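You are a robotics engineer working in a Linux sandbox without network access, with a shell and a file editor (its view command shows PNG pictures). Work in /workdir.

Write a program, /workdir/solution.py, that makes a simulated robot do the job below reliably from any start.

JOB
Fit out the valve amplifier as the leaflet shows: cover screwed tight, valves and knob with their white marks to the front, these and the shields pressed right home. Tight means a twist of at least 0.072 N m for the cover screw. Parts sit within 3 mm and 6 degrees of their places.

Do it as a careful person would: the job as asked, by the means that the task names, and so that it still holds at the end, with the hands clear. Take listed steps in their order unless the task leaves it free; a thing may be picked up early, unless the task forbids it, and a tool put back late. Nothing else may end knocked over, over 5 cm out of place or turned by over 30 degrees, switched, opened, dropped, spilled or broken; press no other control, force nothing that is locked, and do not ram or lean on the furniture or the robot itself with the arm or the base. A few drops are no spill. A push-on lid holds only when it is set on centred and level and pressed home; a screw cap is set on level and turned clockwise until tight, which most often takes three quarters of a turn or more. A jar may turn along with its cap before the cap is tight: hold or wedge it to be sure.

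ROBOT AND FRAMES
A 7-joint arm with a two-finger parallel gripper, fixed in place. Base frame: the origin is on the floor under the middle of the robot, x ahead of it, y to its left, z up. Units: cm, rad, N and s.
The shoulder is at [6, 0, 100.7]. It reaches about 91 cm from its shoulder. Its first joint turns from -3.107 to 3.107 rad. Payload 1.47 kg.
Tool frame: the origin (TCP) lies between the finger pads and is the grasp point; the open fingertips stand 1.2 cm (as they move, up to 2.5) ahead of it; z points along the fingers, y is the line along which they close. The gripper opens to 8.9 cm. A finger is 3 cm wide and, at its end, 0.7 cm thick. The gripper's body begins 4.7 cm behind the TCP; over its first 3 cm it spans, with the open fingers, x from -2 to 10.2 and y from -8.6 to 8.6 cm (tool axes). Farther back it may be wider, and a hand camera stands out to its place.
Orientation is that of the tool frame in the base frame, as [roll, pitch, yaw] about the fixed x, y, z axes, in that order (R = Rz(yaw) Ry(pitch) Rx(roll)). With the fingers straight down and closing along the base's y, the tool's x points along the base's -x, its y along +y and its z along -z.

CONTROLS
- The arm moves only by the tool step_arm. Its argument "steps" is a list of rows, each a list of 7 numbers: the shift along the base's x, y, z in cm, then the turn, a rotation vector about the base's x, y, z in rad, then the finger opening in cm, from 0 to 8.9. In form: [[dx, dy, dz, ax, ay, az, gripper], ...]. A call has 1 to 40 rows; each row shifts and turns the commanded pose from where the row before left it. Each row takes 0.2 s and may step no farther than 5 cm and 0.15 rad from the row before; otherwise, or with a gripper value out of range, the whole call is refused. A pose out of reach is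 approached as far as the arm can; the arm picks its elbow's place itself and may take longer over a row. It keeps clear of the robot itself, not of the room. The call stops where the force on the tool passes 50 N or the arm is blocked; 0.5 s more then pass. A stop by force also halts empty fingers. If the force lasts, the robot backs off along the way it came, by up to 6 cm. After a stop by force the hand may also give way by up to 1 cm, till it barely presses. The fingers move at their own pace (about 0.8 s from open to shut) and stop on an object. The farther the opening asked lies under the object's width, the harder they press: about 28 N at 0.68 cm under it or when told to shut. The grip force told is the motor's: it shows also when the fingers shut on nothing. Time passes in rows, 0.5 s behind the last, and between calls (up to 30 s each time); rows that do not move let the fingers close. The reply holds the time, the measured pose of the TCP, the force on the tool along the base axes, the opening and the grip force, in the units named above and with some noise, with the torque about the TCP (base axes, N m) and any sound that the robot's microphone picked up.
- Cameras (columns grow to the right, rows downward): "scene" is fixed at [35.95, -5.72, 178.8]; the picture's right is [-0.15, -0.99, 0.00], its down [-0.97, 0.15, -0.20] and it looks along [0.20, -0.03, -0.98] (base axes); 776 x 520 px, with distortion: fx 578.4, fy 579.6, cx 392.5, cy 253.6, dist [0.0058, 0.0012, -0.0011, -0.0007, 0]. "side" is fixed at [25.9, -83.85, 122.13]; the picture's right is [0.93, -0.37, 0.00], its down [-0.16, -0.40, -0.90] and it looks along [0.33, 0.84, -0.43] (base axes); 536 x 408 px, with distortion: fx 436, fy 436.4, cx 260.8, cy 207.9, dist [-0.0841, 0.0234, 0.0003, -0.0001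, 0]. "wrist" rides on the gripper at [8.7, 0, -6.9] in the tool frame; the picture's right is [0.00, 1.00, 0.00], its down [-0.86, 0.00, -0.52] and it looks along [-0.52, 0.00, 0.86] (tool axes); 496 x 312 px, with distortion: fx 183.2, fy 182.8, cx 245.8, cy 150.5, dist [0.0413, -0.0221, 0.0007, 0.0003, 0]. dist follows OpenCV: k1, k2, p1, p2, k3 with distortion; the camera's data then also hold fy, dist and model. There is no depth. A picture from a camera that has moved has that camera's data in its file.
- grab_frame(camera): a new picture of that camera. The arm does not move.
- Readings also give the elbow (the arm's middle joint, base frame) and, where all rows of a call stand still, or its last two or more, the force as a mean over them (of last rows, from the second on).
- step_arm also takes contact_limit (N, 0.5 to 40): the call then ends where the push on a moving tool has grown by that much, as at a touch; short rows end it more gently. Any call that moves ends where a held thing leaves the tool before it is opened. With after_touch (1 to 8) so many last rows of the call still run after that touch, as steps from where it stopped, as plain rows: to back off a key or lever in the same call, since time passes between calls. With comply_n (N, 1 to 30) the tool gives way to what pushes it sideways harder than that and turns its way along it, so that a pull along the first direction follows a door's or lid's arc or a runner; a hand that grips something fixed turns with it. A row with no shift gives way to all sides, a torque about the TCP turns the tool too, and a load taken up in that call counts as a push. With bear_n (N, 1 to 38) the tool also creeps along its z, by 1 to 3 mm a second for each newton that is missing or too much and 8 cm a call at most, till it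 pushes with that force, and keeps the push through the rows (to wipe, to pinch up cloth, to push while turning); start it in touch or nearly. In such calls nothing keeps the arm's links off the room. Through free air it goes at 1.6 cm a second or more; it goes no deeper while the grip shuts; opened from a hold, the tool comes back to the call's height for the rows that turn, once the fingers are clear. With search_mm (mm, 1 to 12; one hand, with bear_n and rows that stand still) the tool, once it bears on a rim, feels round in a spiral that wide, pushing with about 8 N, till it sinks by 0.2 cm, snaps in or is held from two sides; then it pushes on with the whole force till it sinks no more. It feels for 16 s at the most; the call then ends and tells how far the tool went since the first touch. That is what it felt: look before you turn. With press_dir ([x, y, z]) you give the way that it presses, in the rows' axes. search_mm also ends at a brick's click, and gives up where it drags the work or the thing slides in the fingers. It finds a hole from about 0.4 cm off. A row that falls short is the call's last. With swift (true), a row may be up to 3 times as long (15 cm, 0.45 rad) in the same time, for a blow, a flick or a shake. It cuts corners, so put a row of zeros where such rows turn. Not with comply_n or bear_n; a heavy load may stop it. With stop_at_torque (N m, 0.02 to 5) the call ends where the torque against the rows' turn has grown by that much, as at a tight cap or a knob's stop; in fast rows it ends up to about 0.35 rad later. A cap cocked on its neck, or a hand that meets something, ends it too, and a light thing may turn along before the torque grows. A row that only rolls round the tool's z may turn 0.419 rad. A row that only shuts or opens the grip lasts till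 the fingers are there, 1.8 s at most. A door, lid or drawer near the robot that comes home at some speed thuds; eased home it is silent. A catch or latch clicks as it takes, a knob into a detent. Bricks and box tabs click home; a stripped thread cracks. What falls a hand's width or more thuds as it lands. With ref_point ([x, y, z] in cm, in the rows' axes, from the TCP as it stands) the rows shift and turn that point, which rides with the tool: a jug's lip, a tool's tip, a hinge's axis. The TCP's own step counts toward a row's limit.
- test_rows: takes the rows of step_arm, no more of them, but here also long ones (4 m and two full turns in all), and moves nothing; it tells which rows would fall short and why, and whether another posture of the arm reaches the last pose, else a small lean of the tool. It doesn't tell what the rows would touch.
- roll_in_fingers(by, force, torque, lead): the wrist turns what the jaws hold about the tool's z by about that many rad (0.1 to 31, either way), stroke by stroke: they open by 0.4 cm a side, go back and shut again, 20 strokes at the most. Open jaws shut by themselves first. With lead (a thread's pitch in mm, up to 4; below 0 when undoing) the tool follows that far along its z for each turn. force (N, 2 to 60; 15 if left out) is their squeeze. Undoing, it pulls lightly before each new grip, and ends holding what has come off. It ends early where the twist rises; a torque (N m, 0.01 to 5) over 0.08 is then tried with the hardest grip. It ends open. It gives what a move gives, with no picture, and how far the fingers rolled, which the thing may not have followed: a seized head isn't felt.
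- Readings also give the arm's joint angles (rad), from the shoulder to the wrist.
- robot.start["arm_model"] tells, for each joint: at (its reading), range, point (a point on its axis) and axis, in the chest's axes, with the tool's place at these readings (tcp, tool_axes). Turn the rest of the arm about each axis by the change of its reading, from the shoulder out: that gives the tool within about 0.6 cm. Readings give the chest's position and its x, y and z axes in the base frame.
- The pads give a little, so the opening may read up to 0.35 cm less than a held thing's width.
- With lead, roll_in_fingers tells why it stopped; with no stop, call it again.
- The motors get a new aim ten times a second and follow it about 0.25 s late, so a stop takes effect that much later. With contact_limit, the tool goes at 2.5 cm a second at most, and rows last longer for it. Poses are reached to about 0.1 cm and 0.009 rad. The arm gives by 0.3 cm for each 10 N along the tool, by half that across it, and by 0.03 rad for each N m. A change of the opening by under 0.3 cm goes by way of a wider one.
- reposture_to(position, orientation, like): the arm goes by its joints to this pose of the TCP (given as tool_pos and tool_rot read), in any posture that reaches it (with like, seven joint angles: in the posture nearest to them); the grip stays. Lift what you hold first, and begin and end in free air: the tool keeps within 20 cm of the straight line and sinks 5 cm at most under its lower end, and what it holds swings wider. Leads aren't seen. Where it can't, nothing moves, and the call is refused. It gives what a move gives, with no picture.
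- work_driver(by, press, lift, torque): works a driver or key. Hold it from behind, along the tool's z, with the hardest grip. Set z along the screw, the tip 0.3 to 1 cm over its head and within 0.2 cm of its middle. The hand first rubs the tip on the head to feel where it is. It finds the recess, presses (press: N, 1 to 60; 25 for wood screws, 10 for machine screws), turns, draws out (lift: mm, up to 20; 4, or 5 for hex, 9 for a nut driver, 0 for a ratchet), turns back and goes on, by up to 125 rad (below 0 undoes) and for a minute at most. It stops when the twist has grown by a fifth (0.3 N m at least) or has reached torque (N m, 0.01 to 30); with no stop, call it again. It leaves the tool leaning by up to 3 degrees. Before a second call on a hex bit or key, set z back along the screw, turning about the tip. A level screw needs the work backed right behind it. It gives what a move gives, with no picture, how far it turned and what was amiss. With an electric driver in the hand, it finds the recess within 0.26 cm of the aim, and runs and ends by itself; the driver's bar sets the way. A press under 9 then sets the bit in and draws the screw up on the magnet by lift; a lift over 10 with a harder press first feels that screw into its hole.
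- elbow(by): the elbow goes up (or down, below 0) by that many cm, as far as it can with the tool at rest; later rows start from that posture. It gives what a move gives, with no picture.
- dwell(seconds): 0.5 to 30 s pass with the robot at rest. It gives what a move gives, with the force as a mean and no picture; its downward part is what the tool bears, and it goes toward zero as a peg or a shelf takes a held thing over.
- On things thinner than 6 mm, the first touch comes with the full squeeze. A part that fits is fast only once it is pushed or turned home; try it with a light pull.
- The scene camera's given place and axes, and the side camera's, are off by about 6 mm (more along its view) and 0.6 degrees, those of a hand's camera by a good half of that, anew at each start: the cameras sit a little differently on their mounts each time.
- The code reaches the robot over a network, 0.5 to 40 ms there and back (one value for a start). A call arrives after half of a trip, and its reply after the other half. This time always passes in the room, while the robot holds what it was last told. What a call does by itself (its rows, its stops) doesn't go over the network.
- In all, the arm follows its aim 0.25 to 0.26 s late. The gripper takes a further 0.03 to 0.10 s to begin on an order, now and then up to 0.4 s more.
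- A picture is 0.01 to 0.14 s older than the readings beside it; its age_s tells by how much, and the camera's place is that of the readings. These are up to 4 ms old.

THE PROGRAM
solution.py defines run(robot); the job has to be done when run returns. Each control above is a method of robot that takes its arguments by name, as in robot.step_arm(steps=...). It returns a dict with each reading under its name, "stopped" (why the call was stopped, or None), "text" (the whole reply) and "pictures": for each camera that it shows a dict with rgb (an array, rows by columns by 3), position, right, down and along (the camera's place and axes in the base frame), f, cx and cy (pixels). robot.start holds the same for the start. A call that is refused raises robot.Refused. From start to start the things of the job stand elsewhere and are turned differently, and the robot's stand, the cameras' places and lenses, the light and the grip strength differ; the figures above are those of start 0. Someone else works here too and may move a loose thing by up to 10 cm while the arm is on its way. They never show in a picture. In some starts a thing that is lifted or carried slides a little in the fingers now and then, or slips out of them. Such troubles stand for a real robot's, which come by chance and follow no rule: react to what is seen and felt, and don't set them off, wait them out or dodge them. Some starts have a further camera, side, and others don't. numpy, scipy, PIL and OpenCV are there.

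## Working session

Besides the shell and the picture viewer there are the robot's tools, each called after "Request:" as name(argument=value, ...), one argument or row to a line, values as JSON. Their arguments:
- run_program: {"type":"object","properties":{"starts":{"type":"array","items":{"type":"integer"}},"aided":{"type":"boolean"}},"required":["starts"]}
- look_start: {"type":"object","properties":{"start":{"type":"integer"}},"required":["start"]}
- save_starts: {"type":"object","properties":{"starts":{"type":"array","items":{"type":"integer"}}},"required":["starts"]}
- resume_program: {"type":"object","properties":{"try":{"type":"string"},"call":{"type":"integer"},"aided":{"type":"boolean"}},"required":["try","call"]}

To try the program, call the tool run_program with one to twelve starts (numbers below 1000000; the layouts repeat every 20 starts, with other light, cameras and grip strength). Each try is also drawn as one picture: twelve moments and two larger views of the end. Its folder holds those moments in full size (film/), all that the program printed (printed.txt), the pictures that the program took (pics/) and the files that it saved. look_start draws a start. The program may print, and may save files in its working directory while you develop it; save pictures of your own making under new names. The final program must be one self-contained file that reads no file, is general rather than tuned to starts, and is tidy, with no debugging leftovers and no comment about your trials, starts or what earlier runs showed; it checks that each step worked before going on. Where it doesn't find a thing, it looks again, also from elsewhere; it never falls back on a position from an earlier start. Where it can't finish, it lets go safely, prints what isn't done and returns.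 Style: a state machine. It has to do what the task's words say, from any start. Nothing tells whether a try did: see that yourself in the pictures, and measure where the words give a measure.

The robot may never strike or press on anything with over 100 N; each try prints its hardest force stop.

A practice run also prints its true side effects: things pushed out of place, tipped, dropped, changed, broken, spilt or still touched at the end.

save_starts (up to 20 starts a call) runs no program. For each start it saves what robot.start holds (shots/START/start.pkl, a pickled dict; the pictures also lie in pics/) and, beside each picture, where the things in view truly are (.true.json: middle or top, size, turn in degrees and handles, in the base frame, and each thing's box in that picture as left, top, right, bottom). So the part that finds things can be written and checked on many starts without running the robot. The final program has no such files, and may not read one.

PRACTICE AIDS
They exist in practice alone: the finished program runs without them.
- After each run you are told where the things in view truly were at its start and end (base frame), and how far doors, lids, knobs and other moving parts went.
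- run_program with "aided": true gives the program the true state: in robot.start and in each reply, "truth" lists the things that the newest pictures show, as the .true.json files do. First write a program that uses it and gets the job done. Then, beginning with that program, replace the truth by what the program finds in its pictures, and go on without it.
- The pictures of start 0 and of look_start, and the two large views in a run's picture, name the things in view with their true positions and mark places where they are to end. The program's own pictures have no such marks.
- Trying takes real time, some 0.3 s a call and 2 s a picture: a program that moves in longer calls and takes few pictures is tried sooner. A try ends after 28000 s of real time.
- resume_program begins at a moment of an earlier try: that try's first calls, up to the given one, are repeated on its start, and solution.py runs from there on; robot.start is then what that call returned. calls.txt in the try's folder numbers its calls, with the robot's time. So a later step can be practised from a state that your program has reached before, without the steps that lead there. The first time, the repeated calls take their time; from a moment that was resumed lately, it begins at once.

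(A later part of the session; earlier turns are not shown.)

```bash
cd /workdir; ls runs/067_start1035 runs/067_start1036; cat runs/067_start1035/printed.txt; echo ----; cat runs/067_start1036/printed.txt; tail -40 runs/067_start1035/calls.txt | cut -c1-220
```

```text
runs/067_start1035:
calls.txt
film
film.png
pics
printed.txt
solution.py

runs/067_start1036:
calls.txt
film
film.png
pics
printed.txt
solution.py
carry: the power is not in the fingers
locate: no power is found
locate: no power is found
locate: no power is found
locate: no power is found
locate: no power is found
locate: no power is found
locate: no power is found
locate: no power is found
locate: no power is found
locate: no power is found
Not done: fit the left power valve
----
carry: the cover is not in the fingers
carry: the shield is not in the fingers
inspect: the lost shield is not found
inspect: the lost shield is not found
grasp: the lying shield is not in the fingers
grasp: the lying shield is not in the fingers
grasp: the lying shield is not in the fingers
grasp: the lying shield is not in the fingers
grasp: the lying shield is not in the fingers
grasp: the lying shield is not in the fingers
grasp: the lying shield is not in the fingers
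Not done: fit the left shield, fit the right power valve, fit the left power valve
463 702.4 s step_arm
464 703.7 s step_arm
465 705.4 s step_arm
466 706.5 s step_arm
467 707.2 s step_arm
468 708.0 s step_arm
469 708.8 s step_arm
470 713.1 s step_arm
471 714.2 s reposture_to
472 715.1 s reposture_to
473 715.1 s grab_frame
474 719.0 s step_arm
475 719.8 s step_arm
476 720.5 s step_arm
477 721.2 s step_arm
478 723.7 s step_arm
479 724.7 s reposture_to
480 725.6 s reposture_to
481 725.6 s grab_frame
482 729.3 s step_arm
483 730.0 s step_arm
484 730.7 s step_arm
485 731.4 s step_arm
486 733.9 s step_arm
487 734.9 s reposture_to
488 735.9 s reposture_to
489 735.9 s grab_frame
490 739.5 s step_arm
491 740.3 s step_arm
492 741.0 s step_arm
493 741.7 s step_arm
494 745.8 s step_arm
495 746.8 s reposture_to
496 747.9 s reposture_to
497 748.9 s reposture_to
498 748.9 s grab_frame
499 752.5 s step_arm
500 753.2 s step_arm
501 753.9 s step_arm
502 754.8 s step_arm
```

View /workdir/runs/067_start1035/film.png

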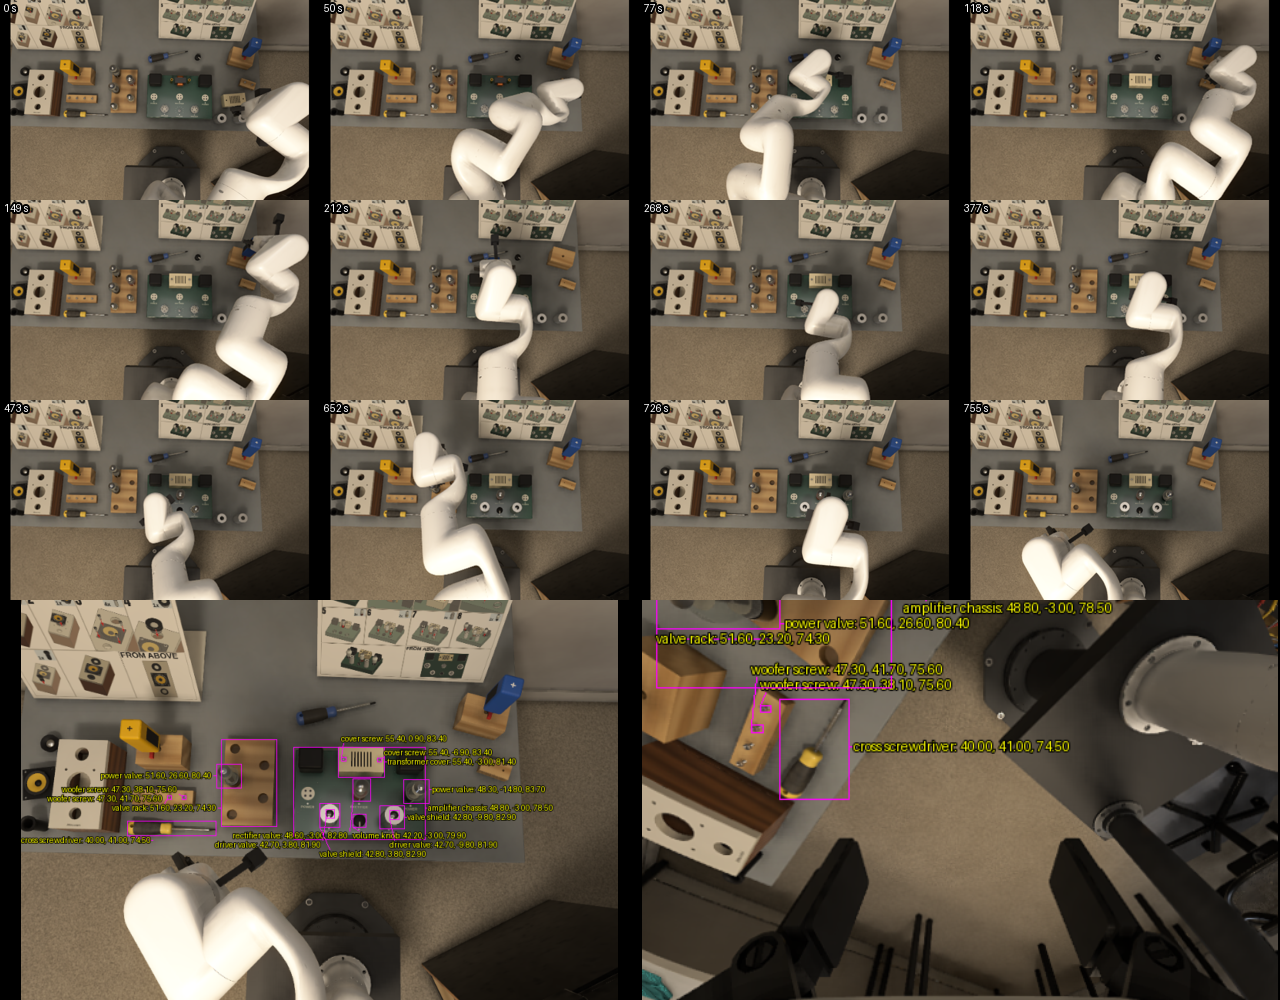

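View /workdir/runs/067_start1036/film.png

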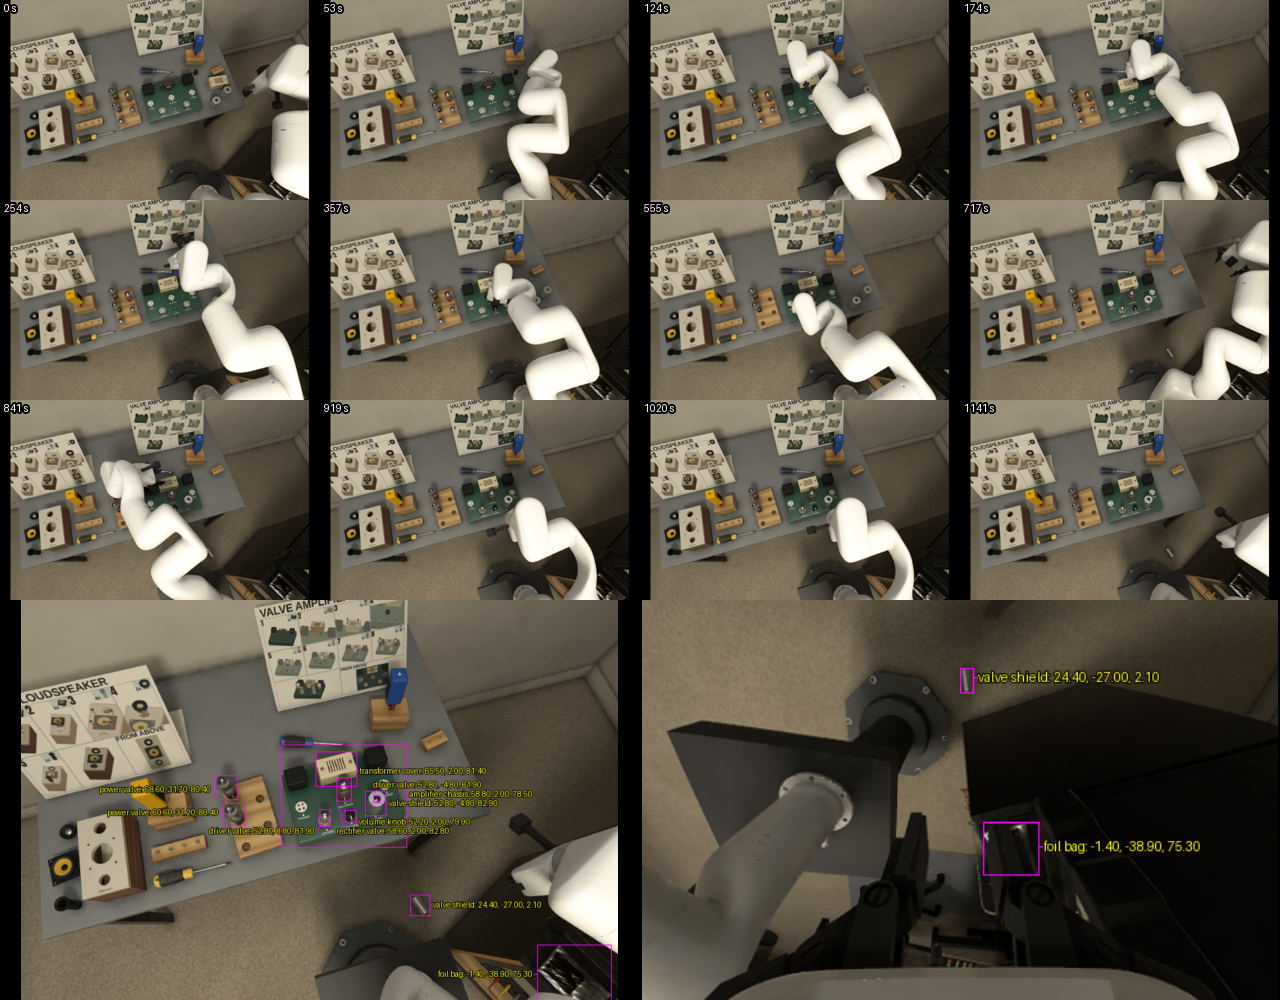

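```bash
cd /workdir; cat src/b_plan.py
```

```text
# --------------------------------------------------------------------------------------------------- planning

MAX_ROLL = 2.8          # the last joint stays inside this
LOW_GAP = 2.0           # how far a carried part keeps off what it passes
CLUTTER = 2.0           # height of what may lie on the bench unseen
MAKESHIFT = 20.0        # cost of a pose that is taken only where nothing else will do
LEANS = np.radians([0, 7, -7, 13, -13, 19, -19, 25, -25, 32, -32, 40, -40])
TOOL_LEANS = np.radians(np.arange(0, 81, 5))
# Leans and spins for taking a fallen part: those by which it can be righted, and those that only move it to a better place.
RIGHTING = {kind: np.radians([(0, 180)] if kind in WAYS['screw'] else [(60, 0), (50, 0), (-30, 180), (-40, 180)])
            for kind in FALLEN}
MOVING = np.radians(list(itertools.product((0, 13, -13, 22, -22), (0, 180, 90, -90))))
# How far off its middle and how much higher than usual each kind may be held where room is short.
SHIFTS = {kind: ((0.0,), (0.0,)) for kind in KINDS} | {
    'cover': ((0.0, 1.0, -1.0, 2.0, -2.0, 3.0, -3.0), (0.0, 0.7, 1.4)), 'knob': ((0.0, 0.9, -0.9), (0.0, 0.3, 0.6)),
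    'tool': ((0.0, 1.2), (0.0,))}


def cheapest(option):
    """Key for options that begin with their cost."""
    return option[0]


def hand_spheres(opening):
    """Spheres (x, y, z, radius) in the tool frame that fill out the hand."""
    half, tip = opening / 2, tip_length(opening)
    spheres = [(0, 0, -7.0, 2.5), (0, 0, -17, 4.5), (0, 0, -22, 4.8),
               (9.3, 0, -8, 2.1), (6, 0, -10.6, 1.3), (-4.2, 0, -9.4, 2.0), (-4.2, 0, -11.4, 2.0)]
    pivot, knuckle = np.array([half + 1.1, tip - 4.4]), np.array([4.2 + 0.72 * half, tip - 6.7 - 0.28 * half])
    for side in (-1, 1):
        spheres += [(x, side * (half + out), tip - back, r) for x in (-1.0, 1.0)
                    for out, back, r in ((0.35, 0.5, 0.5), (0.45, 1.5, 0.65), (0.6, 2.7, 0.8))]
        spheres += [(0, side * y, z, 1.55) for y, z in (pivot, (pivot + knuckle) / 2, knuckle, (knuckle + (4.5, -9.5)) / 2)]
        spheres += [(0, side * y, z, r) for y, z, r in ((2.9, -6.9, 2.5), (2.3, -9.8, 3.1), (1.6, -12.8, 3.7))]
    return np.array(spheres, float)


def prism_gaps(points, prisms):
    """Level distance from points to the outlines of upright prisms, one column for each prism."""
    dx, dy = points[..., 0, None] - prisms[:, 0], points[..., 1, None] - prisms[:, 1]
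    c, s = np.cos(prisms[:, 2]), np.sin(prisms[:, 2])
    u, v = np.abs(c * dx + s * dy) - prisms[:, 3], np.abs(c * dy - s * dx) - prisms[:, 4]
    return np.hypot(np.maximum(u, 0), np.maximum(v, 0)) + np.minimum(np.maximum(u, v), 0) - prisms[:, 5]


class Kinematics:
    """The arm with its elbow straight up, solved for many poses at once."""

    def __init__(self, start):
        model, chest = start['arm_model'], np.array(start['chest axes']).T
        points = np.array(model['point']) @ chest.T + start['chest position']
        tcp = chest @ model['tcp'] + start['chest position']
        self.shoulder, elbow, wrist = points[1], points[3], points[5]
        self.upper, self.fore = np.linalg.norm(elbow - self.shoulder), np.linalg.norm(wrist - elbow)
        self.fore_skew = math.acos(unit(wrist - elbow) @ unit(chest @ model['axis'][4]))
        self.upper_skew = math.acos(unit(elbow - self.shoulder) @ unit(chest @ model['axis'][2]))
        local = Rotation.from_euler('xyz', start['tool_rot']).inv().apply(wrist - tcp)
        self.hand, self.offset = -local[2], math.hypot(*local[:2])
        self.roll_zero = model['at'][6] + math.atan2(local[1], local[0])

    def azimuth(self, point):
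        return math.atan2(point[1] - self.shoulder[1], point[0] - self.shoulder[0])

    def polar(self, pose, roll=0.0):
        """Azimuth, radius, height, yaw from the azimuth (wound as the last joint's roll tells), tilt."""
        azimuth, radius = self.azimuth(pose), math.dist(pose[:2], self.shoulder[:2])
        return np.array([azimuth, radius, pose[2], wrap(pose[3] - azimuth + roll) - roll, pose[4]])

    def from_polar(self, polar):
        azimuth, radius, z, yaw, tilt = np.moveaxis(polar, -1, 0)
        return np.stack([self.shoulder[0] + radius * np.cos(azimuth), self.shoulder[1] + radius * np.sin(azimuth),
                         z, yaw + azimuth, tilt], -1)

    def solve(self, poses):
        """Joint angles, the wrist's place and the reach that is left, for each pose."""
        axes = tool_axes(poses[:, 3], poses[:, 4])
        along = axes[:, :, 2]
        hub = poses[:, :3] - self.hand * along
        forward = unit((hub - self.shoulder) * [1, 1, 0])
        for _ in range(10):
            out = unit(forward - along * np.sum(forward * along, 1, keepdims=True))
            wrist = hub - self.offset * out
            x, y, z = (wrist - self.shoulder).T
            span = np.sqrt(x * x + y * y + z * z)
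            reached = np.minimum(span, self.upper + self.fore - 1e-3)
            rise, base = np.arcsin(z / span), np.arctan2(y, x)
            at_wrist = np.arccos(np.clip((self.fore ** 2 + reached ** 2 - self.upper ** 2)
                                         / (2 * self.fore * reached), -1, 1))
            slope = rise - at_wrist - self.fore_skew
            forward = np.stack([np.cos(base) * np.cos(slope), np.sin(base) * np.cos(slope), np.sin(slope)], 1)
        at_shoulder = np.arcsin(np.clip(np.sin(at_wrist) * self.fore / self.upper, -1, 1))
        left = np.stack([-np.sin(base), np.cos(base), 0 * base], 1)
        hinge = unit(np.cross(forward, along))
        joints = np.stack([
            base, math.pi / 2 - rise - at_shoulder - self.upper_skew, 0 * base,
            at_shoulder + at_wrist + self.upper_skew + self.fore_skew,
            np.arctan2(np.sum(np.cross(left, hinge) * forward, 1), np.sum(left * hinge, 1)),
            np.arccos(np.clip(np.sum(forward * along, 1), -1, 1)),
            wrap(self.roll_zero - np.arctan2(-np.sum(out * axes[:, :, 1], 1), -np.sum(out * axes[:, :, 0], 1)))], 1)
        return joints, wrist, self.upper + self.fore - span

    @staticmethod
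    def strain(joints, spare):
        """0 for an easy posture, 1 at the edge of what the arm follows well."""
        return np.maximum.reduce([(3.0 - spare) / 2.5, (0.65 - joints[:, 5]) / 0.3, (joints[:, 3] - 2.6) / 0.3,
                                  (np.abs(joints[:, 6]) - MAX_ROLL + 0.3) / 0.3, (np.abs(joints[:, 4]) - 1.2) / 0.5,
                                  0 * spare])


class Planner:
    """Chooses holds and paths that the arm can follow and that keep the hand off the known things."""

    def __init__(self, kinematics, world):
        self.kin, self.world = kinematics, world
        self.whim = 0.0         # chance added to all costs, so that a step that has failed is tried in another way
        self.dice = np.random.default_rng(0)

    def judge(self, poses, spheres, prisms):
        """Strain, clearance from known things and clearance from unknown ground, for each pose."""
        joints, wrist, spare = self.kin.solve(poses)
        centres = poses[:, None, :3] + np.einsum('nij,kj->nki', tool_axes(poses[:, 3], poses[:, 4]), spheres[:, :3])
        centres, radii = np.concatenate([centres, wrist[:, None]], 1), np.r_[spheres[:, 3], 7.0]
        aside, above = prism_gaps(centres, prisms), centres[..., 2, None] - prisms[:, 6]
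        gaps = np.hypot(np.maximum(aside, 0), np.maximum(above, 0)) + np.minimum(np.maximum(aside, above), 0)
        large = radii > 1.5
        unknown = self.world.unknown_gaps(centres[:, large], self.kin.shoulder) - radii[large]
        return self.kin.strain(joints, spare), (gaps.min(2) - radii).min(1), unknown.min(1), joints[:, 6]

    def cost(self, poses, spheres, prisms, least=0.15):
        """Cost of each of several short runs of poses; infinite where the hand cannot go."""
        strain, gap, unknown, _ = (a.reshape(poses.shape[:2]) for a in self.judge(poses.reshape(-1, 5), spheres, prisms))
        strain, gap, unknown = strain.max(1), gap.min(1), unknown.min(1)
        cost = 2 * strain ** 2 + 3 * np.maximum(1.3 - gap, 0) ** 2 + 0.4 * np.maximum(0.5 - unknown, 0)
        cost += MAKESHIFT * ((strain > 1) | (gap < least)) + self.whim * self.dice.random(len(cost))
        return np.where((strain > 1.15) | (gap < least - 0.3), np.inf, cost)

    def hover(self, grasp, thing):
        """The pose from which the hand looks at a thing and goes in to it."""
        top = max(thing.foot[2] + KINDS[thing.kind].height + 5.0, self.world.bench + 11.5)
        way = UP if thing.kind in FALLEN else -tool_axes(*grasp[3:])[:, 2] / math.cos(grasp[4])
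        return shifted(grasp, way * (top - grasp[2]))

    def choose_hold(self, thing, place):
        """The cheapest hold that serves both where the thing stands and at its place, after its cost."""
        spins = np.radians(np.arange(-180, 180, {'cover': 180, 'tool': 90}.get(thing.kind, 10)))
        leans, places = (TOOL_LEANS, HEADS) if thing.kind == 'tool' else (LEANS, [place])
        spheres, prisms = hand_spheres(Hold.planned(thing.kind, 0.0, 0.0).opening), self.world.prisms_at(thing)
        best, pull_out = (math.inf, None), self.world.pull_out(thing)
        for extra, aside, higher in sorted((0.15 * a * a + 0.7 * h, a, h)
                                           for a, h in itertools.product(*SHIFTS[thing.kind])):
            if extra >= best[0]:
                break
            holds, picks = [], []
            for lean, spin in itertools.product(leans, spins):
                hold = Hold.planned(thing.kind, lean, spin, aside, higher)
                grasp = hold.pose(thing.foot, thing.yaw)
                if hold.bite() > 0.4:
                    hover = self.hover(grasp, thing)
                    holds.append(hold)
                    picks.append([grasp, (2 * grasp + hover) / 3, hover, shifted(grasp, UP * pull_out)])
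            if not holds:
                continue
            cost = self.cost(np.array(picks), spheres, prisms) + extra
            cost += [self.own_cost(hold) + 0.05 * abs(self.kin.polar(pick[0])[3]) for hold, pick in zip(holds, picks)]
            for index in np.argsort(cost):
                if cost[index] < best[0]:
                    setting = max(self.choose_yaw(holds[index], each)[1] for each in places)
                    best = min(best, (cost[index] + setting, holds[index]), key=cheapest)
        return best

    @staticmethod
    def own_cost(hold):
        """An upright hand is best, but its camera should see a valve's stripe, and the screwdriver's top and side."""
        leaning = 0.006 * (math.degrees(hold.lean) - 22.0 * (hold.kind == 'tool')) ** 2
        return leaning + (hold.spin ** 2 + 6 * max(abs(hold.spin) - 0.5, 0) ** 2) * (hold.kind in VALVES)

    def choose_yaw(self, hold, place):
        """The part's yaw at its place, where that is free, and the cost of setting it there."""
        if place.turn is None:
            yaws = hold.spin + np.radians(np.arange(-180, 180, 15))
        else:
            yaws = self.world.chassis.yaw + place.turn + np.array([0.0, math.pi] if place.kind == 'cover' else [0.0])
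        stages = ((place.home - 0.3, -0.35 * (place.kind == 'tool')), (place.meet, 0.0), (place.clear + 2.0, 0.0))
        poses = np.array([[hold.pose(self.world.site(place) + UP * height, yaw + turn) for height, turn in stages]
                          for yaw in yaws])
        cost = self.cost(poses, hand_spheres(hold.opening), self.world.prisms(around=place))
        cost += (0.05 * np.abs([self.kin.polar(run[0])[3] for run in poses])
                 + (hold.lean > 1.3) * self.low_wrist_cost(poses[:, 0]))
        return float(yaws[np.argmin(cost)]), float(cost.min())

    def low_wrist_cost(self, poses):
        """The wrist of a hand that leans far had best stay over known ground."""
        return 0.25 * self.world.away(poses[:, :3] - self.kin.hand * tool_axes(poses[:, 3], poses[:, 4])[:, :, 2]).clip(0.0)

    def pinch_cost(self, hold, foot, yaws, prisms, loaded=False):
        """Cost of a hold on a fallen part at each of some yaws."""
        poses = np.array([hold.pose(foot, yaw) for yaw in yaws])
        spheres = np.r_[hand_spheres(hold.opening), hold.spheres()[::2] if loaded else np.zeros((0, 4))]
        cost = self.cost(poses[:, None] + np.outer((0.0, 3.0, 8.0), (0, 0, 1, 0, 0)), spheres, prisms)
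        return cost + hold.tumbles * self.low_wrist_cost(poses) + [0.2 * abs(self.kin.polar(pose)[3]) for pose in poses]

    @staticmethod
    def yaws_to_take(thing):
        return thing.yaw + np.linspace(0.0, 2 * math.pi, FALLEN[thing.kind][3], endpoint=False)

    def choose_pinch(self, thing):
        """The cheapest hold to take a fallen part and set it down by: cost, hold, and the part with that hold's yaw."""
        yaws, prisms, options, best = self.yaws_to_take(thing), self.world.prisms_at(thing), [], (math.inf, None, thing)
        for pinch, aside, snug in itertools.product([*RIGHTING[thing.kind], *MOVING],
                                                    (0.0, 0.5, -0.5, 1.0, -1.0), (False, True)):
            hold = Hold.pinch(thing.kind, *pinch, aside, snug)
            if hold.width < 8.3 and not (aside and (hold.tumbles or hold.by_ends)):
                cost = self.pinch_cost(hold, thing.foot, yaws, prisms)
                cost += 3.0 * (not hold.tumbles) + 1.5 * hold.by_ends + abs(aside) + snug
                options.append((cost.min(), hold, replace(thing, yaw=yaws[np.argmin(cost)])))
        for cost, hold, part in sorted(options, key=cheapest)[:10]:
            if cost + 0.5 < best[0]:
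                best = min(best, (cost + self.choose_rest(hold, thing.foot)[0], hold, part), key=cheapest)
        return best

    def choose_head(self, screw):
        """The same for a fallen screw. One that cannot be taken so as to be righted is taken in another way, to be moved."""
        yaws, prisms, best = self.yaws_to_take(screw), self.world.prisms_at(screw), (math.inf, None, screw)
        others = itertools.product(np.radians([0, 90, -90]), (0.0, 0.5, 1.0)) if screw.kind == 'lying screw' else ()
        for (spin, aside), snug in itertools.product([(math.pi, 0.0), *others], (False, True)):
            hold = Hold.pinch(screw.kind, 0.0, spin, aside, snug)
            cost = self.pinch_cost(hold, screw.foot, yaws, prisms) + 8.0 * (spin != math.pi) + 2.0 * hold.by_ends + snug
            best = min(best, (cost.min(), hold, replace(screw, yaw=yaws[np.argmin(cost)])), key=cheapest)
        return best

    def choose_rest(self, hold, start):
        """Cost, spot and hand pose for setting a fallen part down. One that is only moved needs room to be tumbled."""
        yaws, best = np.radians(np.arange(-180, 180, 15)), (math.inf, None, None)
        for extra, spot in sorted(self.world.free_spots(start), key=cheapest):
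            if extra >= best[0]:
                break
            prisms = self.world.prisms_at(Thing(hold.kind, spot))
            cost = extra + self.pinch_cost(hold.tumbled(), spot, yaws, prisms, loaded=True)
< truncated lines 241-270 >
...uct(LEANS, np.radians(np.arange(-180, 180, 30)))]
        poses, walls = np.array([hold.pose(thing.foot, thing.yaw) for hold in holds]), prisms[prisms[:, 6] > thing.foot[2]]
        for angle, length in itertools.product(range(0, 360, 180 if 'lying' in thing.kind else 20), (2.5, 4.0, 6.0, 8.0)):
            shift = length * rot_z(thing.yaw + math.radians(angle))[:, 0]
            gaps = prism_gaps(outline + np.linspace(0.0, 1.0, 9)[:, None, None] * shift, walls).min(1)
            if (gaps > np.minimum(gaps[0], 0.0) - 0.2).all() and self.world.bears(thing.foot + shift):
                crowding = (np.maximum(5.0 - gaps, 0.0) ** 2).sum(1)
                stages = np.c_[[UP * 5.0, np.zeros(3), shift, shift + UP * 5.0], np.zeros((4, 2))]
                costs = self.cost(poses[:, None] + stages, hand_spheres(0.0), prisms) + 6.0 * poses[:, 4] ** 2
                options.append((0.3 * (costs.min() + crowding[-1] - crowding[0] + abs(length - 4.0)),
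                                holds[np.argmin(costs)], shift))
        for cost, hold, shift in sorted(options, key=cheapest)[:6]:
            cost += min(self.choose_take(replace(thing, foot=thing.foot + shift), place)[0], 2 * MAKESHIFT)
            best = min(best, (cost, (hold, shift)), key=cheapest)
        return best[1]

    def view(self, target, start, height, side=None, slant=0.4, yaws=np.arange(-2.5, 2.6, 0.5), tilts=None):
        """A pose near start with the camera about that high over the target, and by that slant to that side of it."""
        azimuth, poses, extras = self.kin.azimuth(target), [], []
        tilts = tilts or (0.0, 0.3, -0.3, 0.6 if height > 15.0 else -0.55)      # leaning back brings the camera down
        for yaw, tilt, off, higher in itertools.product(yaws, tilts, (0.4, 0.2, 0.6), (0.0, 4.0, -4.0)):
            axes = tool_axes(azimuth + yaw, tilt)
            sight = axes @ [-off, 0.0, 1.0]
            camera = target + sight / sight[2] * (height + higher)
            pose = np.r_[camera - axes @ CAMERA_IN_TOOL, azimuth + yaw, tilt]
            extra = 0.02 * math.dist(pose[:3], start[:3]) + 0.25 * abs(yaw - self.kin.polar(start)[3])
            extra += (0.5 * abs(tilt) + 1.5 * abs(off - 0.4) + 0.1 * abs(higher)
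                      + 5 * max(0.8 + sight[2] / np.linalg.norm(sight), 0))
            extra += 0.15 * max(self.world.away(pose[:3] - self.kin.hand * axes[:, 2]) - 12.0, 0.0)
            if side is not None:
                extra += 0.5 * np.linalg.norm((camera - target)[:2] - slant * height * rot_z(side)[:2, 0])
            poses.append([pose])
            extras.append(extra)
        cost = self.cost(np.array(poses), hand_spheres(8.9), self.world.prisms(), least=2.0) + extras
        if not np.isfinite(cost.min()):
            raise NoWay('there is no pose to look from')
        return poses[np.argmin(cost)][0]

    def between(self, corners, pace=3.2):
        """Poses along the legs that join polar corners, one for each row of a move."""
        poses = []
        for a, b in zip(corners, corners[1:]):
            d = b - a
            length = math.sqrt((d[0] * max(a[1], b[1])) ** 2 + d[1] ** 2 + d[2] ** 2)
            count = math.ceil(max(length / pace, math.hypot(d[3] + d[0], d[4]) / 0.125) - 1e-6)
            poses += [a + d * k / count for k in range(1, count + 1)]
        return self.kin.from_polar(np.array(poses or [corners[-1]]))

    def route(self, start, roll, goal, spheres, held):
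        """A path that keeps clear, or None. A part is carried low where that can be done."""
        ends, prisms = np.array([start, goal]), self.world.prisms()
        end_strain, end_gap, _, _ = self.judge(ends, spheres, prisms)
        a, b = self.kin.polar(start, roll), self.kin.polar(goal)

        def wanted_gap(path, margin, axes=3):
            away = np.linalg.norm(path[:, None, :axes] - ends[:, :axes], axis=2)
            return np.minimum((end_gap + 0.25 * away).min(1), margin)

        def best_of(paths, margin, per_height):
            best = (math.inf, None)
            for path in sorted(paths, key=len):
                if 0.03 * len(path) >= best[0]:
                    break
                strain, gap, unknown, rolls = self.judge(path, spheres, prisms)
                wanted = wanted_gap(path, margin)
                allowed = np.interp(np.arange(len(path)), (4, 16), (max(end_strain[0] + 0.1, 1.2), 1.2))
                jumps = np.abs(np.diff(rolls))[3:]
                if (strain > allowed).any() or (jumps > 0.6).any() or (gap < wanted_gap(path, 0.8, 2) - 0.3).any():
                    continue
                cost = 0.03 * len(path) + 1.5 * max((wanted - gap).max(), 0) + 0.3 * max(-unknown.min(), 0)
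                cost += 10.0 * max(strain.max() - max(*end_strain, 1.0), 0)
                best = min(best, (cost + per_height * (path[:, 2] - ends[:, 2].min()).sum(), path), key=cheapest)
            return best[1]

        path = None
        if held not in (None, 'tool'):
            tracks = [np.r_[[start], self.between(corners, 1.5)] for corners in self.tracks(a, b)]
            path = best_of([self.skim(track, ends, spheres, prisms, wanted_gap(track, LOW_GAP, 2)) for track in tracks],
                           LOW_GAP, 0.01)
        return best_of(map(self.between, self.arches(a, b, held == 'tool')), 3.0, 0.0) if path is None else path

    @staticmethod
    def arches(a, b, steady):
        """Polar corners of ways that go up, across and down; steady ones keep the tilt."""
        yield [a, b]
        for rise, radius, early in itertools.product((0, 3, 6, 10, 14, 19), (99, 98, 68, 62, 54, 45), (0.0, 0.5, 1.0)):
            if (radius < 98 and radius >= max(a[1], b[1])) or (early and radius == 99):
                continue
            height, sides = max(a[2], b[2]) + rise, []
            for end in (a, b):
                straight = np.r_[end[:2], end[2] + early * (height - end[2]), end[3:]]
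                upright = radius < 99 and not steady
                sides.append([end, straight, np.r_[end[0], min(end[1], radius), height, end[3], end[4] * (not upright)]])
            yield sides[0] + sides[1][::-1]

    def tracks(self, a, b):
        """Polar corners of level ways: the direct one, and those over the free ends of the chassis' deck."""
        b = np.r_[b[:2], a[2], b[3:]]
        yield [a, b]
        for u, v in itertools.product((-7.0, -1.0), (-14.0, 14.0)):
            spot = self.world.chassis.point(u, v)
            before, after = (math.dist(spot[:2], self.kin.from_polar(end)[:2]) for end in (a, b))
            middle = a + (b - a) * before / (before + after)
            yield [a, np.r_[self.kin.polar(np.r_[spot, 0.0, 0.0])[:2], middle[2:]], b]

    def skim(self, track, ends, spheres, prisms, aside):
        """Raise a level track, in ramps, over all that it passes closer than aside, and join it to its ends."""
        centres = track[:, None, :3] + np.einsum('nij,kj->nki', tool_axes(track[:, 3], track[:, 4]), spheres[:, :3])
        passed = prism_gaps(centres, prisms) - spheres[:, 3, None] < np.maximum(aside - 0.05, 0.0)[:, None, None]
        ground = np.where(passed, prisms[:, 6], 0.0).max(2).clip(self.world.bench + CLUTTER)
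        needed = track[:, 2] + (ground + LOW_GAP + spheres[:, 3] - centres[..., 2]).max(1)
        needed[[0, -1]] = np.maximum(needed[[0, -1]], ends[:, 2])
        rows = np.arange(len(track))
        path = np.c_[track[:, :2], (needed - 2.0 * np.abs(rows[:, None] - rows)).max(1), track[:, 3:]]
        up, down = (np.linspace(low, high, 1 + math.ceil((high[2] - low[2]) / 2.0))
                    for low, high in ((ends[0], path[0]), (np.r_[ends[1, :3], path[-1, 3:]], path[-1])))
        return np.r_[up[1:], path[1:], down[::-1][1:]]


class World:
    """What is known of the bench."""

    def __init__(self):
        self.chassis = None
        self.loose = []         # holders, and the parts that stand by themselves
        self.emptied = set()    # the holders' holes that parts were taken from
        self.fitted = []        # places that have their part
        self.visited = []       # outlines of parts that were taken away: free ground

    @property
    def bench(self):
        return BENCH_Z if self.chassis is None else self.chassis.foot[2]

    def site(self, place):
        return self.chassis.point(place.u, place.v, DECK)

    def at_home(self, place, chassis=None):
        chassis = chassis or self.chassis
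        return Thing(place.kind, chassis.point(place.u, place.v, DECK + place.home), chassis.yaw + (place.turn or 0.0))

    def contents(self, holder):
        return [Thing(kind, holder.point(*at), wrap(holder.yaw + math.pi), hole=(holder.kind, number))
                for number, (kind, *at) in enumerate(HOLES.get(holder.kind, ()))
                if (holder.kind, number) not in self.emptied]

    def seats(self, kind):
        """How a part may stand that has fallen onto a place for its kind, or back into a hole of its holder."""
        places = [place for place in PLACES if place.kind == kind and place not in self.fitted]
        seats = [self.at_home(replace(place, home=height)) for place in places for height in {place.home, place.meet}]
        return seats + [Thing(kind, holder.point(*at)) for holder in self.loose
                        for number, (of, *at) in enumerate(HOLES.get(holder.kind, ()))
                        if of == kind and (holder.kind, number) in self.emptied]

    def unfitted(self):
        return self.loose + [thing for holder in self.loose for thing in self.contents(holder)]

    def of_kind(self, kind):
        return [thing for thing in self.unfitted() if thing.kind == kind]

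    def wanted(self, kind):
        """How many things of a kind should stand about."""
        return 1 if kind in HOLES else sum(place.kind == kind and place not in self.fitted for place in PLACES)

    def lacks(self, kind):
        """Whether too few things of a kind are known, not counting those that were looked for in vain."""
        return sum(thing.score > 0 for thing in self.of_kind(kind)) < self.wanted(kind)

    def doubt(self, kind):
        for thing in self.of_kind(kind):
            thing.score = 0.0

    def is_free(self, thing, others):
        """Whether a thing could stand there, beside the chassis and these others."""
        prisms = np.array([other.prism() for other in [self.chassis, *others]])
        return prism_gaps(thing.foot, prisms).min() > 0.3 * KINDS[thing.kind].width

    def merge(self, kind, found, picture):
        """Take new finds as the last word. Former ones stay while too few are known, first those that are out of view."""
        former = [thing for thing in self.of_kind(kind) if all(math.dist(thing.foot, new.foot) > 3.0 for new in found)]
        former.sort(key=lambda thing: (thing.score == 0, bool(picture.shows(thing.foot))))
        self.loose = [thing for thing in self.loose if thing.kind != kind] + (found + former)[:self.wanted(kind)]

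    def take(self, part):
        self.loose = [thing for thing in self.loose if not thing.is_like(part)]
        self.emptied.add(part.hole)
        if part.kind != 'tool':
            self.visited.append(part.prism())

    def restore(self, part):
        self.emptied.discard(part.hole)
        if part.hole is None:
            self.loose.append(part)

    def ground(self, points, without=None):
        """The points of the known things' tops, or of the bench, that lie over or under these."""
        prisms = self.prisms(without)
        return np.c_[points[:, :2], np.where(prism_gaps(points, prisms) < 0, prisms[:, 6], 0.0).max(1).clip(self.bench)]

    def bears(self, foot):
        """Whether there surely is ground under a foot: a thing's top, or the bench between things or behind the chassis."""
        known = [*self.prisms()[:-1], *self.visited, replace(self.chassis, foot=self.chassis.point(12.0, 0.0)).prism()]
        corners = np.float32([(x, y) + rot_z(yaw)[:2, :2] @ (u * (a + r), v * (b + r))
                              for x, y, yaw, a, b, r, _ in known for u, v, _ in square(0.9, 2)])
        return (abs(self.ground(foot[None])[0, 2] - foot[2]) < 0.3
                and cv2.pointPolygonTest(cv2.convexHull(corners), foot[:2], True) > 0)

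    def free_spots(self, near):
        """Spots to set a part down on, after their costs: where parts were taken from, and the open deck."""
        spots = [(0.3 * math.hypot(*shift), self.ground(np.array([outline[:3] + shift]))[0])
                 for outline in self.visited for shift in np.r_[circle(3.0, 6), np.zeros((1, 3))]]
        spots = [(cost, spot) for cost, spot in spots if spot[2] == self.bench]
        spots += [(1.0, self.chassis.point(u, side * v, DECK)) for u, v in OPEN_DECK for side in (-1, 1)]
        return [(cost + 0.02 * math.dist(spot, near), spot) for cost, spot in spots]

    def pull_out(self, thing):
        """How far a part must rise straight up to be free of what it stands in."""
        return max(self.ground(thing.foot[None], thing)[0, 2] - thing.foot[2], 0.0) + 1.0

    def hole_offset(self, cover, place):
        """How far the cover's hole is off the post at a screw's place."""
        return (cover.point(place.v, 0.0) - self.site(place))[:2]

    def prisms(self, without=None, around=None):
        """Outlines (x, y, yaw, half sizes, radius, top) of the obstacles, less those that the hand works at."""
        rows = [thing.prism() for thing in self.unfitted() if not thing.is_like(without)]
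        own = [(*self.chassis.point(u, v)[:2], self.chassis.yaw, a, b, r, self.bench + DECK + h)
               for u, v, a, b, r, h in FIXTURES]
        own += [self.at_home(place).prism() for place in self.fitted] + [self.chassis.prism()]
        if around is not None:
            own = [row for row in own if prism_gaps(self.site(around), np.array([row]))[0] > 0]
        return np.array(rows + own + [(0.0, 0.0, 0.0, 0.0, 0.0, 500.0, self.bench - 1.5)])

    def prisms_at(self, thing):
        """The obstacles for a hand that takes a thing; its fingertips may come close to what that stands on."""
        rows = self.prisms(without=thing)
        rows[(prism_gaps(thing.foot, rows) < 0) & (rows[:, 6] < thing.foot[2] + 1.2), 6] -= 1.5
        return rows

    def away(self, points):
        """How far points are out over ground that is not known."""
        known = [thing.prism() for thing in self.loose if 'stand' not in thing.kind]
        return prism_gaps(points, np.array(known + self.visited + [self.chassis.prism()])).min(-1) - 4.0

    def unknown_gaps(self, points, shoulder):
        """Behind the work, ground that is not known is taken to rise like a leaning leaflet."""
        behind = (np.linalg.norm(points[..., :2] - shoulder[:2], axis=-1)
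                  - math.dist(self.chassis.foot[:2], shoulder[:2]) - 14.0)
        over = points[..., 2] - self.bench
        return np.maximum((over - 2.2 * np.minimum(self.away(points), behind)) / 2.42, over - 32.0)
```

```bash
cd /workdir; ls runs/067_start1035/pics | grep png | tr '\n' ' '; echo; grep -n grab_frame runs/067_start1035/calls.txt | tr '\n' ';'; echo; echo; ls runs/067_start1036/pics | grep png | tr '\n' ' '; echo; grep grab_frame runs/067_start1036/calls.txt | cut -d' ' -f1,2| tr '\n' ';'; cat dev/t48.py | head -30; cat dev/ed.py; cat dev/mk.sh
```

```text
000_scene.png 000_side.png 000_wrist.png 002_scene.png 005_wrist.png 007_wrist.png 010_wrist.png 013_wrist.png 016_wrist.png 022_wrist.png 026_wrist.png 046_wrist.png 053_wrist.png 056_wrist.png 062_wrist.png 066_wrist.png 074_wrist.png 076_wrist.png 079_wrist.png 084_wrist.png 089_wrist.png 100_wrist.png 102_wrist.png 104_wrist.png 112_wrist.png 116_wrist.png 134_wrist.png 151_wrist.png 162_wrist.png 164_wrist.png 171_wrist.png 174_wrist.png 197_wrist.png 199_wrist.png 203_wrist.png 205_wrist.png 211_wrist.png 215_wrist.png 250_wrist.png 252_wrist.png 256_wrist.png 261_wrist.png 300_wrist.png 303_wrist.png 307_wrist.png 313_wrist.png 316_wrist.png 352_wrist.png 378_wrist.png 380_wrist.png 385_wrist.png 388_wrist.png 418_wrist.png 420_wrist.png 425_wrist.png 428_wrist.png 453_wrist.png 455_wrist.png 460_wrist.png 467_wrist.png 471_wrist.png 473_wrist.png 477_wrist.png 480_wrist.png 519_scene.png 527_scene.png 535_scene.png 544_scene.png 
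2:2 1.9 s grab_frame;4:4 13.2 s grab_frame;6:6 17.0 s grab_frame;8:8 20.6 s grab_frame;10:10 38.3 s grab_frame;12:12 44.9 s grab_frame;17:17 51.1 s grab_frame;20:20 59.5 s grab_frame;37:37 78.1 s grab_frame;43:43 86.7 s grab_frame;45:45 89.8 s grab_frame;50:50 95.5 s grab_frame;53:53 102.7 s grab_frame;60:60 112.1 s grab_frame;62:62 115.2 s grab_frame;64:64 117.8 s grab_frame;69:69 123.5 s grab_frame;72:72 132.3 s grab_frame;82:82 143.2 s grab_frame;84:84 145.8 s grab_frame;86:86 148.6 s grab_frame;93:93 157.1 s grab_frame;96:96 163.8 s grab_frame;111:111 189.6 s grab_frame;126:126 220.0 s grab_frame;135:135 242.8 s grab_frame;137:137 248.5 s grab_frame;143:143 256.1 s grab_frame;146:146 262.6 s grab_frame;167:167 285.6 s grab_frame;169:169 289.0 s grab_frame;172:172 299.7 s grab_frame;174:174 301.5 s grab_frame;180:180 308.5 s grab_frame;183:183 314.8 s grab_frame;216:216 358.8 s grab_frame;218:218 361.1 s grab_frame;222:222 367.2 s grab_frame;226:226 380.0 s grab_frame;263:263 428.9 s grab_frame;266:266 439.2 s grab_frame;269:269 450.6 s grab_frame;275:275 457.9 s grab_frame;278:278 463.0 s grab_frame;312:312 499.6 s grab_frame;337:337 529.4 s grab_frame;339:339 535.1 s grab_frame;344:344 541.0 s grab_frame;347:347 546.2 s grab_frame;376:376 579.5 s grab_frame;378:378 582.4 s grab_frame;382:382 587.4 s grab_frame;385:385 593.6 s grab_frame;409:409 625.6 s grab_frame;411:411 627.9 s grab_frame;416:416 634.5 s grab_frame;423:423 642.9 s grab_frame;426:426 653.7 s grab_frame;428:428 655.8 s grab_frame;432:432 662.0 s grab_frame;435:435 671.6 s grab_frame;473:473 715.1 s grab_frame;481:481 725.6 s grab_frame;489:489 735.9 s grab_frame;498:498 748.9 s grab_frame;

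000_scene.png 000_side.png 000_wrist.png 002_scene.png 005_wrist.png 007_wrist.png 010_wrist.png 013_wrist.png 016_wrist.png 023_wrist.png 034_scene.png 036_wrist.png 039_wrist.png 041_wrist.png 044_wrist.png 052_wrist.png 056_wrist.png 078_wrist.png 081_wrist.png 083_wrist.png 090_wrist.png 094_wrist.png 109_wrist.png 113_wrist.png 115_wrist.png 120_wrist.png 124_wrist.png 134_wrist.png 136_wrist.png 138_wrist.png 145_wrist.png 148_wrist.png 150_wrist.png 164_wrist.png 181_wrist.png 193_wrist.png 196_wrist.png 200_wrist.png 203_wrist.png 228_wrist.png 230_wrist.png 234_wrist.png 236_wrist.png 241_wrist.png 244_wrist.png 280_wrist.png 283_wrist.png 288_wrist.png 292_wrist.png 294_wrist.png 337_wrist.png 341_wrist.png 343_wrist.png 348_wrist.png 352_wrist.png 389_wrist.png 391_wrist.png 395_wrist.png 398_wrist.png 425_wrist.png 427_wrist.png 431_wrist.png 440_scene.png 442_wrist.png 444_wrist.png 446_wrist.png 448_wrist.png 454_scene.png 456_wrist.png 458_wrist.png 460_wrist.png 462_wrist.png 466_wrist.png 468_wrist.png 470_wrist.png 472_wrist.png 474_wrist.png 477_wrist.png 479_wrist.png 481_wrist.png 488_scene.png 490_wrist.png 492_wrist.png 494_wrist.png 496_wrist.png 501_wrist.png 503_wrist.png 505_wrist.png 507_wrist.png 522_scene.png 524_wrist.png 526_wrist.png 528_wrist.png 530_wrist.png 537_wrist.png 539_wrist.png 541_wrist.png 543_wrist.png 559_scene.png 561_wrist.png 563_wrist.png 565_wrist.png 567_wrist.png 573_wrist.png 575_wrist.png 577_wrist.png 579_wrist.png 590_scene.png 592_wrist.png 594_wrist.png 596_wrist.png 598_wrist.png 600_wrist.png 602_wrist.png 604_wrist.png 606_wrist.png 617_scene.png 619_wrist.png 621_wrist.png 623_wrist.png 625_wrist.png 627_wrist.png 629_wrist.png 631_wrist.png 633_wrist.png 644_scene.png 646_wrist.png 648_wrist.png 650_wrist.png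 652_wrist.png 654_wrist.png 656_wrist.png 658_wrist.png 660_wrist.png 672_scene.png 674_wrist.png 676_wrist.png 678_wrist.png 680_wrist.png 686_wrist.png 688_wrist.png 690_wrist.png 692_wrist.png 694_wrist.png 696_wrist.png 698_wrist.png 700_wrist.png 
2 2.2;4 14.4;6 18.1;8 21.7;10 40.2;12 47.8;18 54.8;27 68.8;29 72.1;31 75.5;33 79.6;35 83.0;41 116.7;44 123.8;64 143.7;66 147.4;68 150.9;74 157.2;77 164.0;91 180.9;94 184.9;96 187.1;101 192.6;104 202.2;113 213.9;115 216.5;117 219.1;123 227.0;126 233.3;128 234.4;140 259.4;155 288.9;166 314.5;168 321.5;172 327.4;175 333.8;198 359.1;200 365.6;203 376.3;205 378.2;210 386.2;213 392.6;247 439.7;249 442.1;254 449.7;258 462.4;260 464.5;301 517.2;304 527.5;306 530.1;311 537.0;315 549.0;350 589.0;352 594.7;356 599.9;359 606.0;385 636.9;387 638.9;391 643.7;399 654.1;401 660.0;403 663.6;405 667.0;407 671.0;413 679.8;415 682.8;417 686.2;419 689.4;421 692.8;425 698.7;427 701.9;429 705.3;431 708.7;433 713.5;435 717.1;437 720.3;439 723.7;446 736.8;448 742.5;450 746.0;452 749.4;454 752.8;459 760.8;461 764.2;463 767.6;465 771.0;479 799.3;481 804.4;483 807.8;485 812.0;487 815.4;494 824.5;496 827.7;498 831.9;500 834.3;515 860.2;517 865.5;519 868.9;521 872.2;523 875.6;529 884.2;531 887.6;533 891.0;535 894.4;545 919.0;547 922.6;549 926.0;551 929.2;553 932.6;555 935.6;557 938.9;559 942.1;561 945.5;571 968.9;573 971.9;575 975.4;577 978.8;579 983.0;581 986.3;583 989.7;585 993.9;587 996.3;597 1020.5;599 1024.0;601 1027.4;603 1030.8;605 1034.2;607 1037.6;609 1041.0;611 1044.4;613 1047.6;625 1074.1;627 1080.0;629 1083.4;631 1086.8;633 1090.2;639 1097.5;641 1101.8;643 1105.2;645 1107.6;647 1111.6;649 1115.0;651 1118.4;653 1121.8;import sys,json,glob,cv2,numpy as np
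sys.path.insert(0,'/workdir')
exec(''.join(open(f).read() for f in sorted(glob.glob('/workdir/src/[a-z]_*.py'))))
def pic(run,n,cam='wrist'):
    d=json.load(open(f'runs/{run}/pics/{n:03d}_{cam}.json')); d['rgb']=cv2.imread(f'runs/{run}/pics/{n:03d}_{cam}.png')[...,::-1].copy()
    p=Picture(d,d['position'])
    if cam=='wrist': p.free[round(p.centre[1]+BODY_EDGE*p.focal[1]):]=0
    return p
if __name__=='__main__':
    run='063_start1021'
    for n in (2,16,30,36):
        p=pic(run,n,'scene'); c=find_chassis(p,p.on_level(p.centre,73.0),55.0); print(n,c and (c.foot.round(2),round(c.yaw,3),round(c.score,2)))
    p=pic(run,2,'scene'); c=find_chassis(p,p.on_level(p.centre,73.0),55.0)
    for n in (5,8,11,19,22,25,39,41,44):
        p=pic(run,n); print(n,p.place.round(1))
        for g in search(p,'chassis',c.foot,14.0,5):
            f=fit_thing(p,g,0.8,0.07); print('   ',g.foot.round(1),round(g.yaw,2),round(g.score,2),'->',f.foot.round(1),round(f.yaw,2),round(f.score,2))
        f=fit_thing(p,c,1.6,0.07); print('  direct',f.foot.round(1),round(f.yaw,2),round(f.score,2))
def sub(path, old, new):
    path='/workdir/src/'+[f for f in __import__('os').listdir('/workdir/src') if f.startswith(path) and f.endswith('.py')][0]
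    s=open(path).read(); assert s.count(old)==1,(path,old,s.count(old)); open(path,'w').write(s.replace(old,new))
#!/bin/bash
# mk.sh final | mk.sh "TIGHTEN=False; ..."
cd /workdir
if [ "$1" = final ]; then cat src/[a-z]_*.py > solution.py
else (cat src/[a-z]_*.py dev/tail.py; echo "$1") > solution.py; fi
python3 -m py_compile solution.py && wc -l solution.py
```

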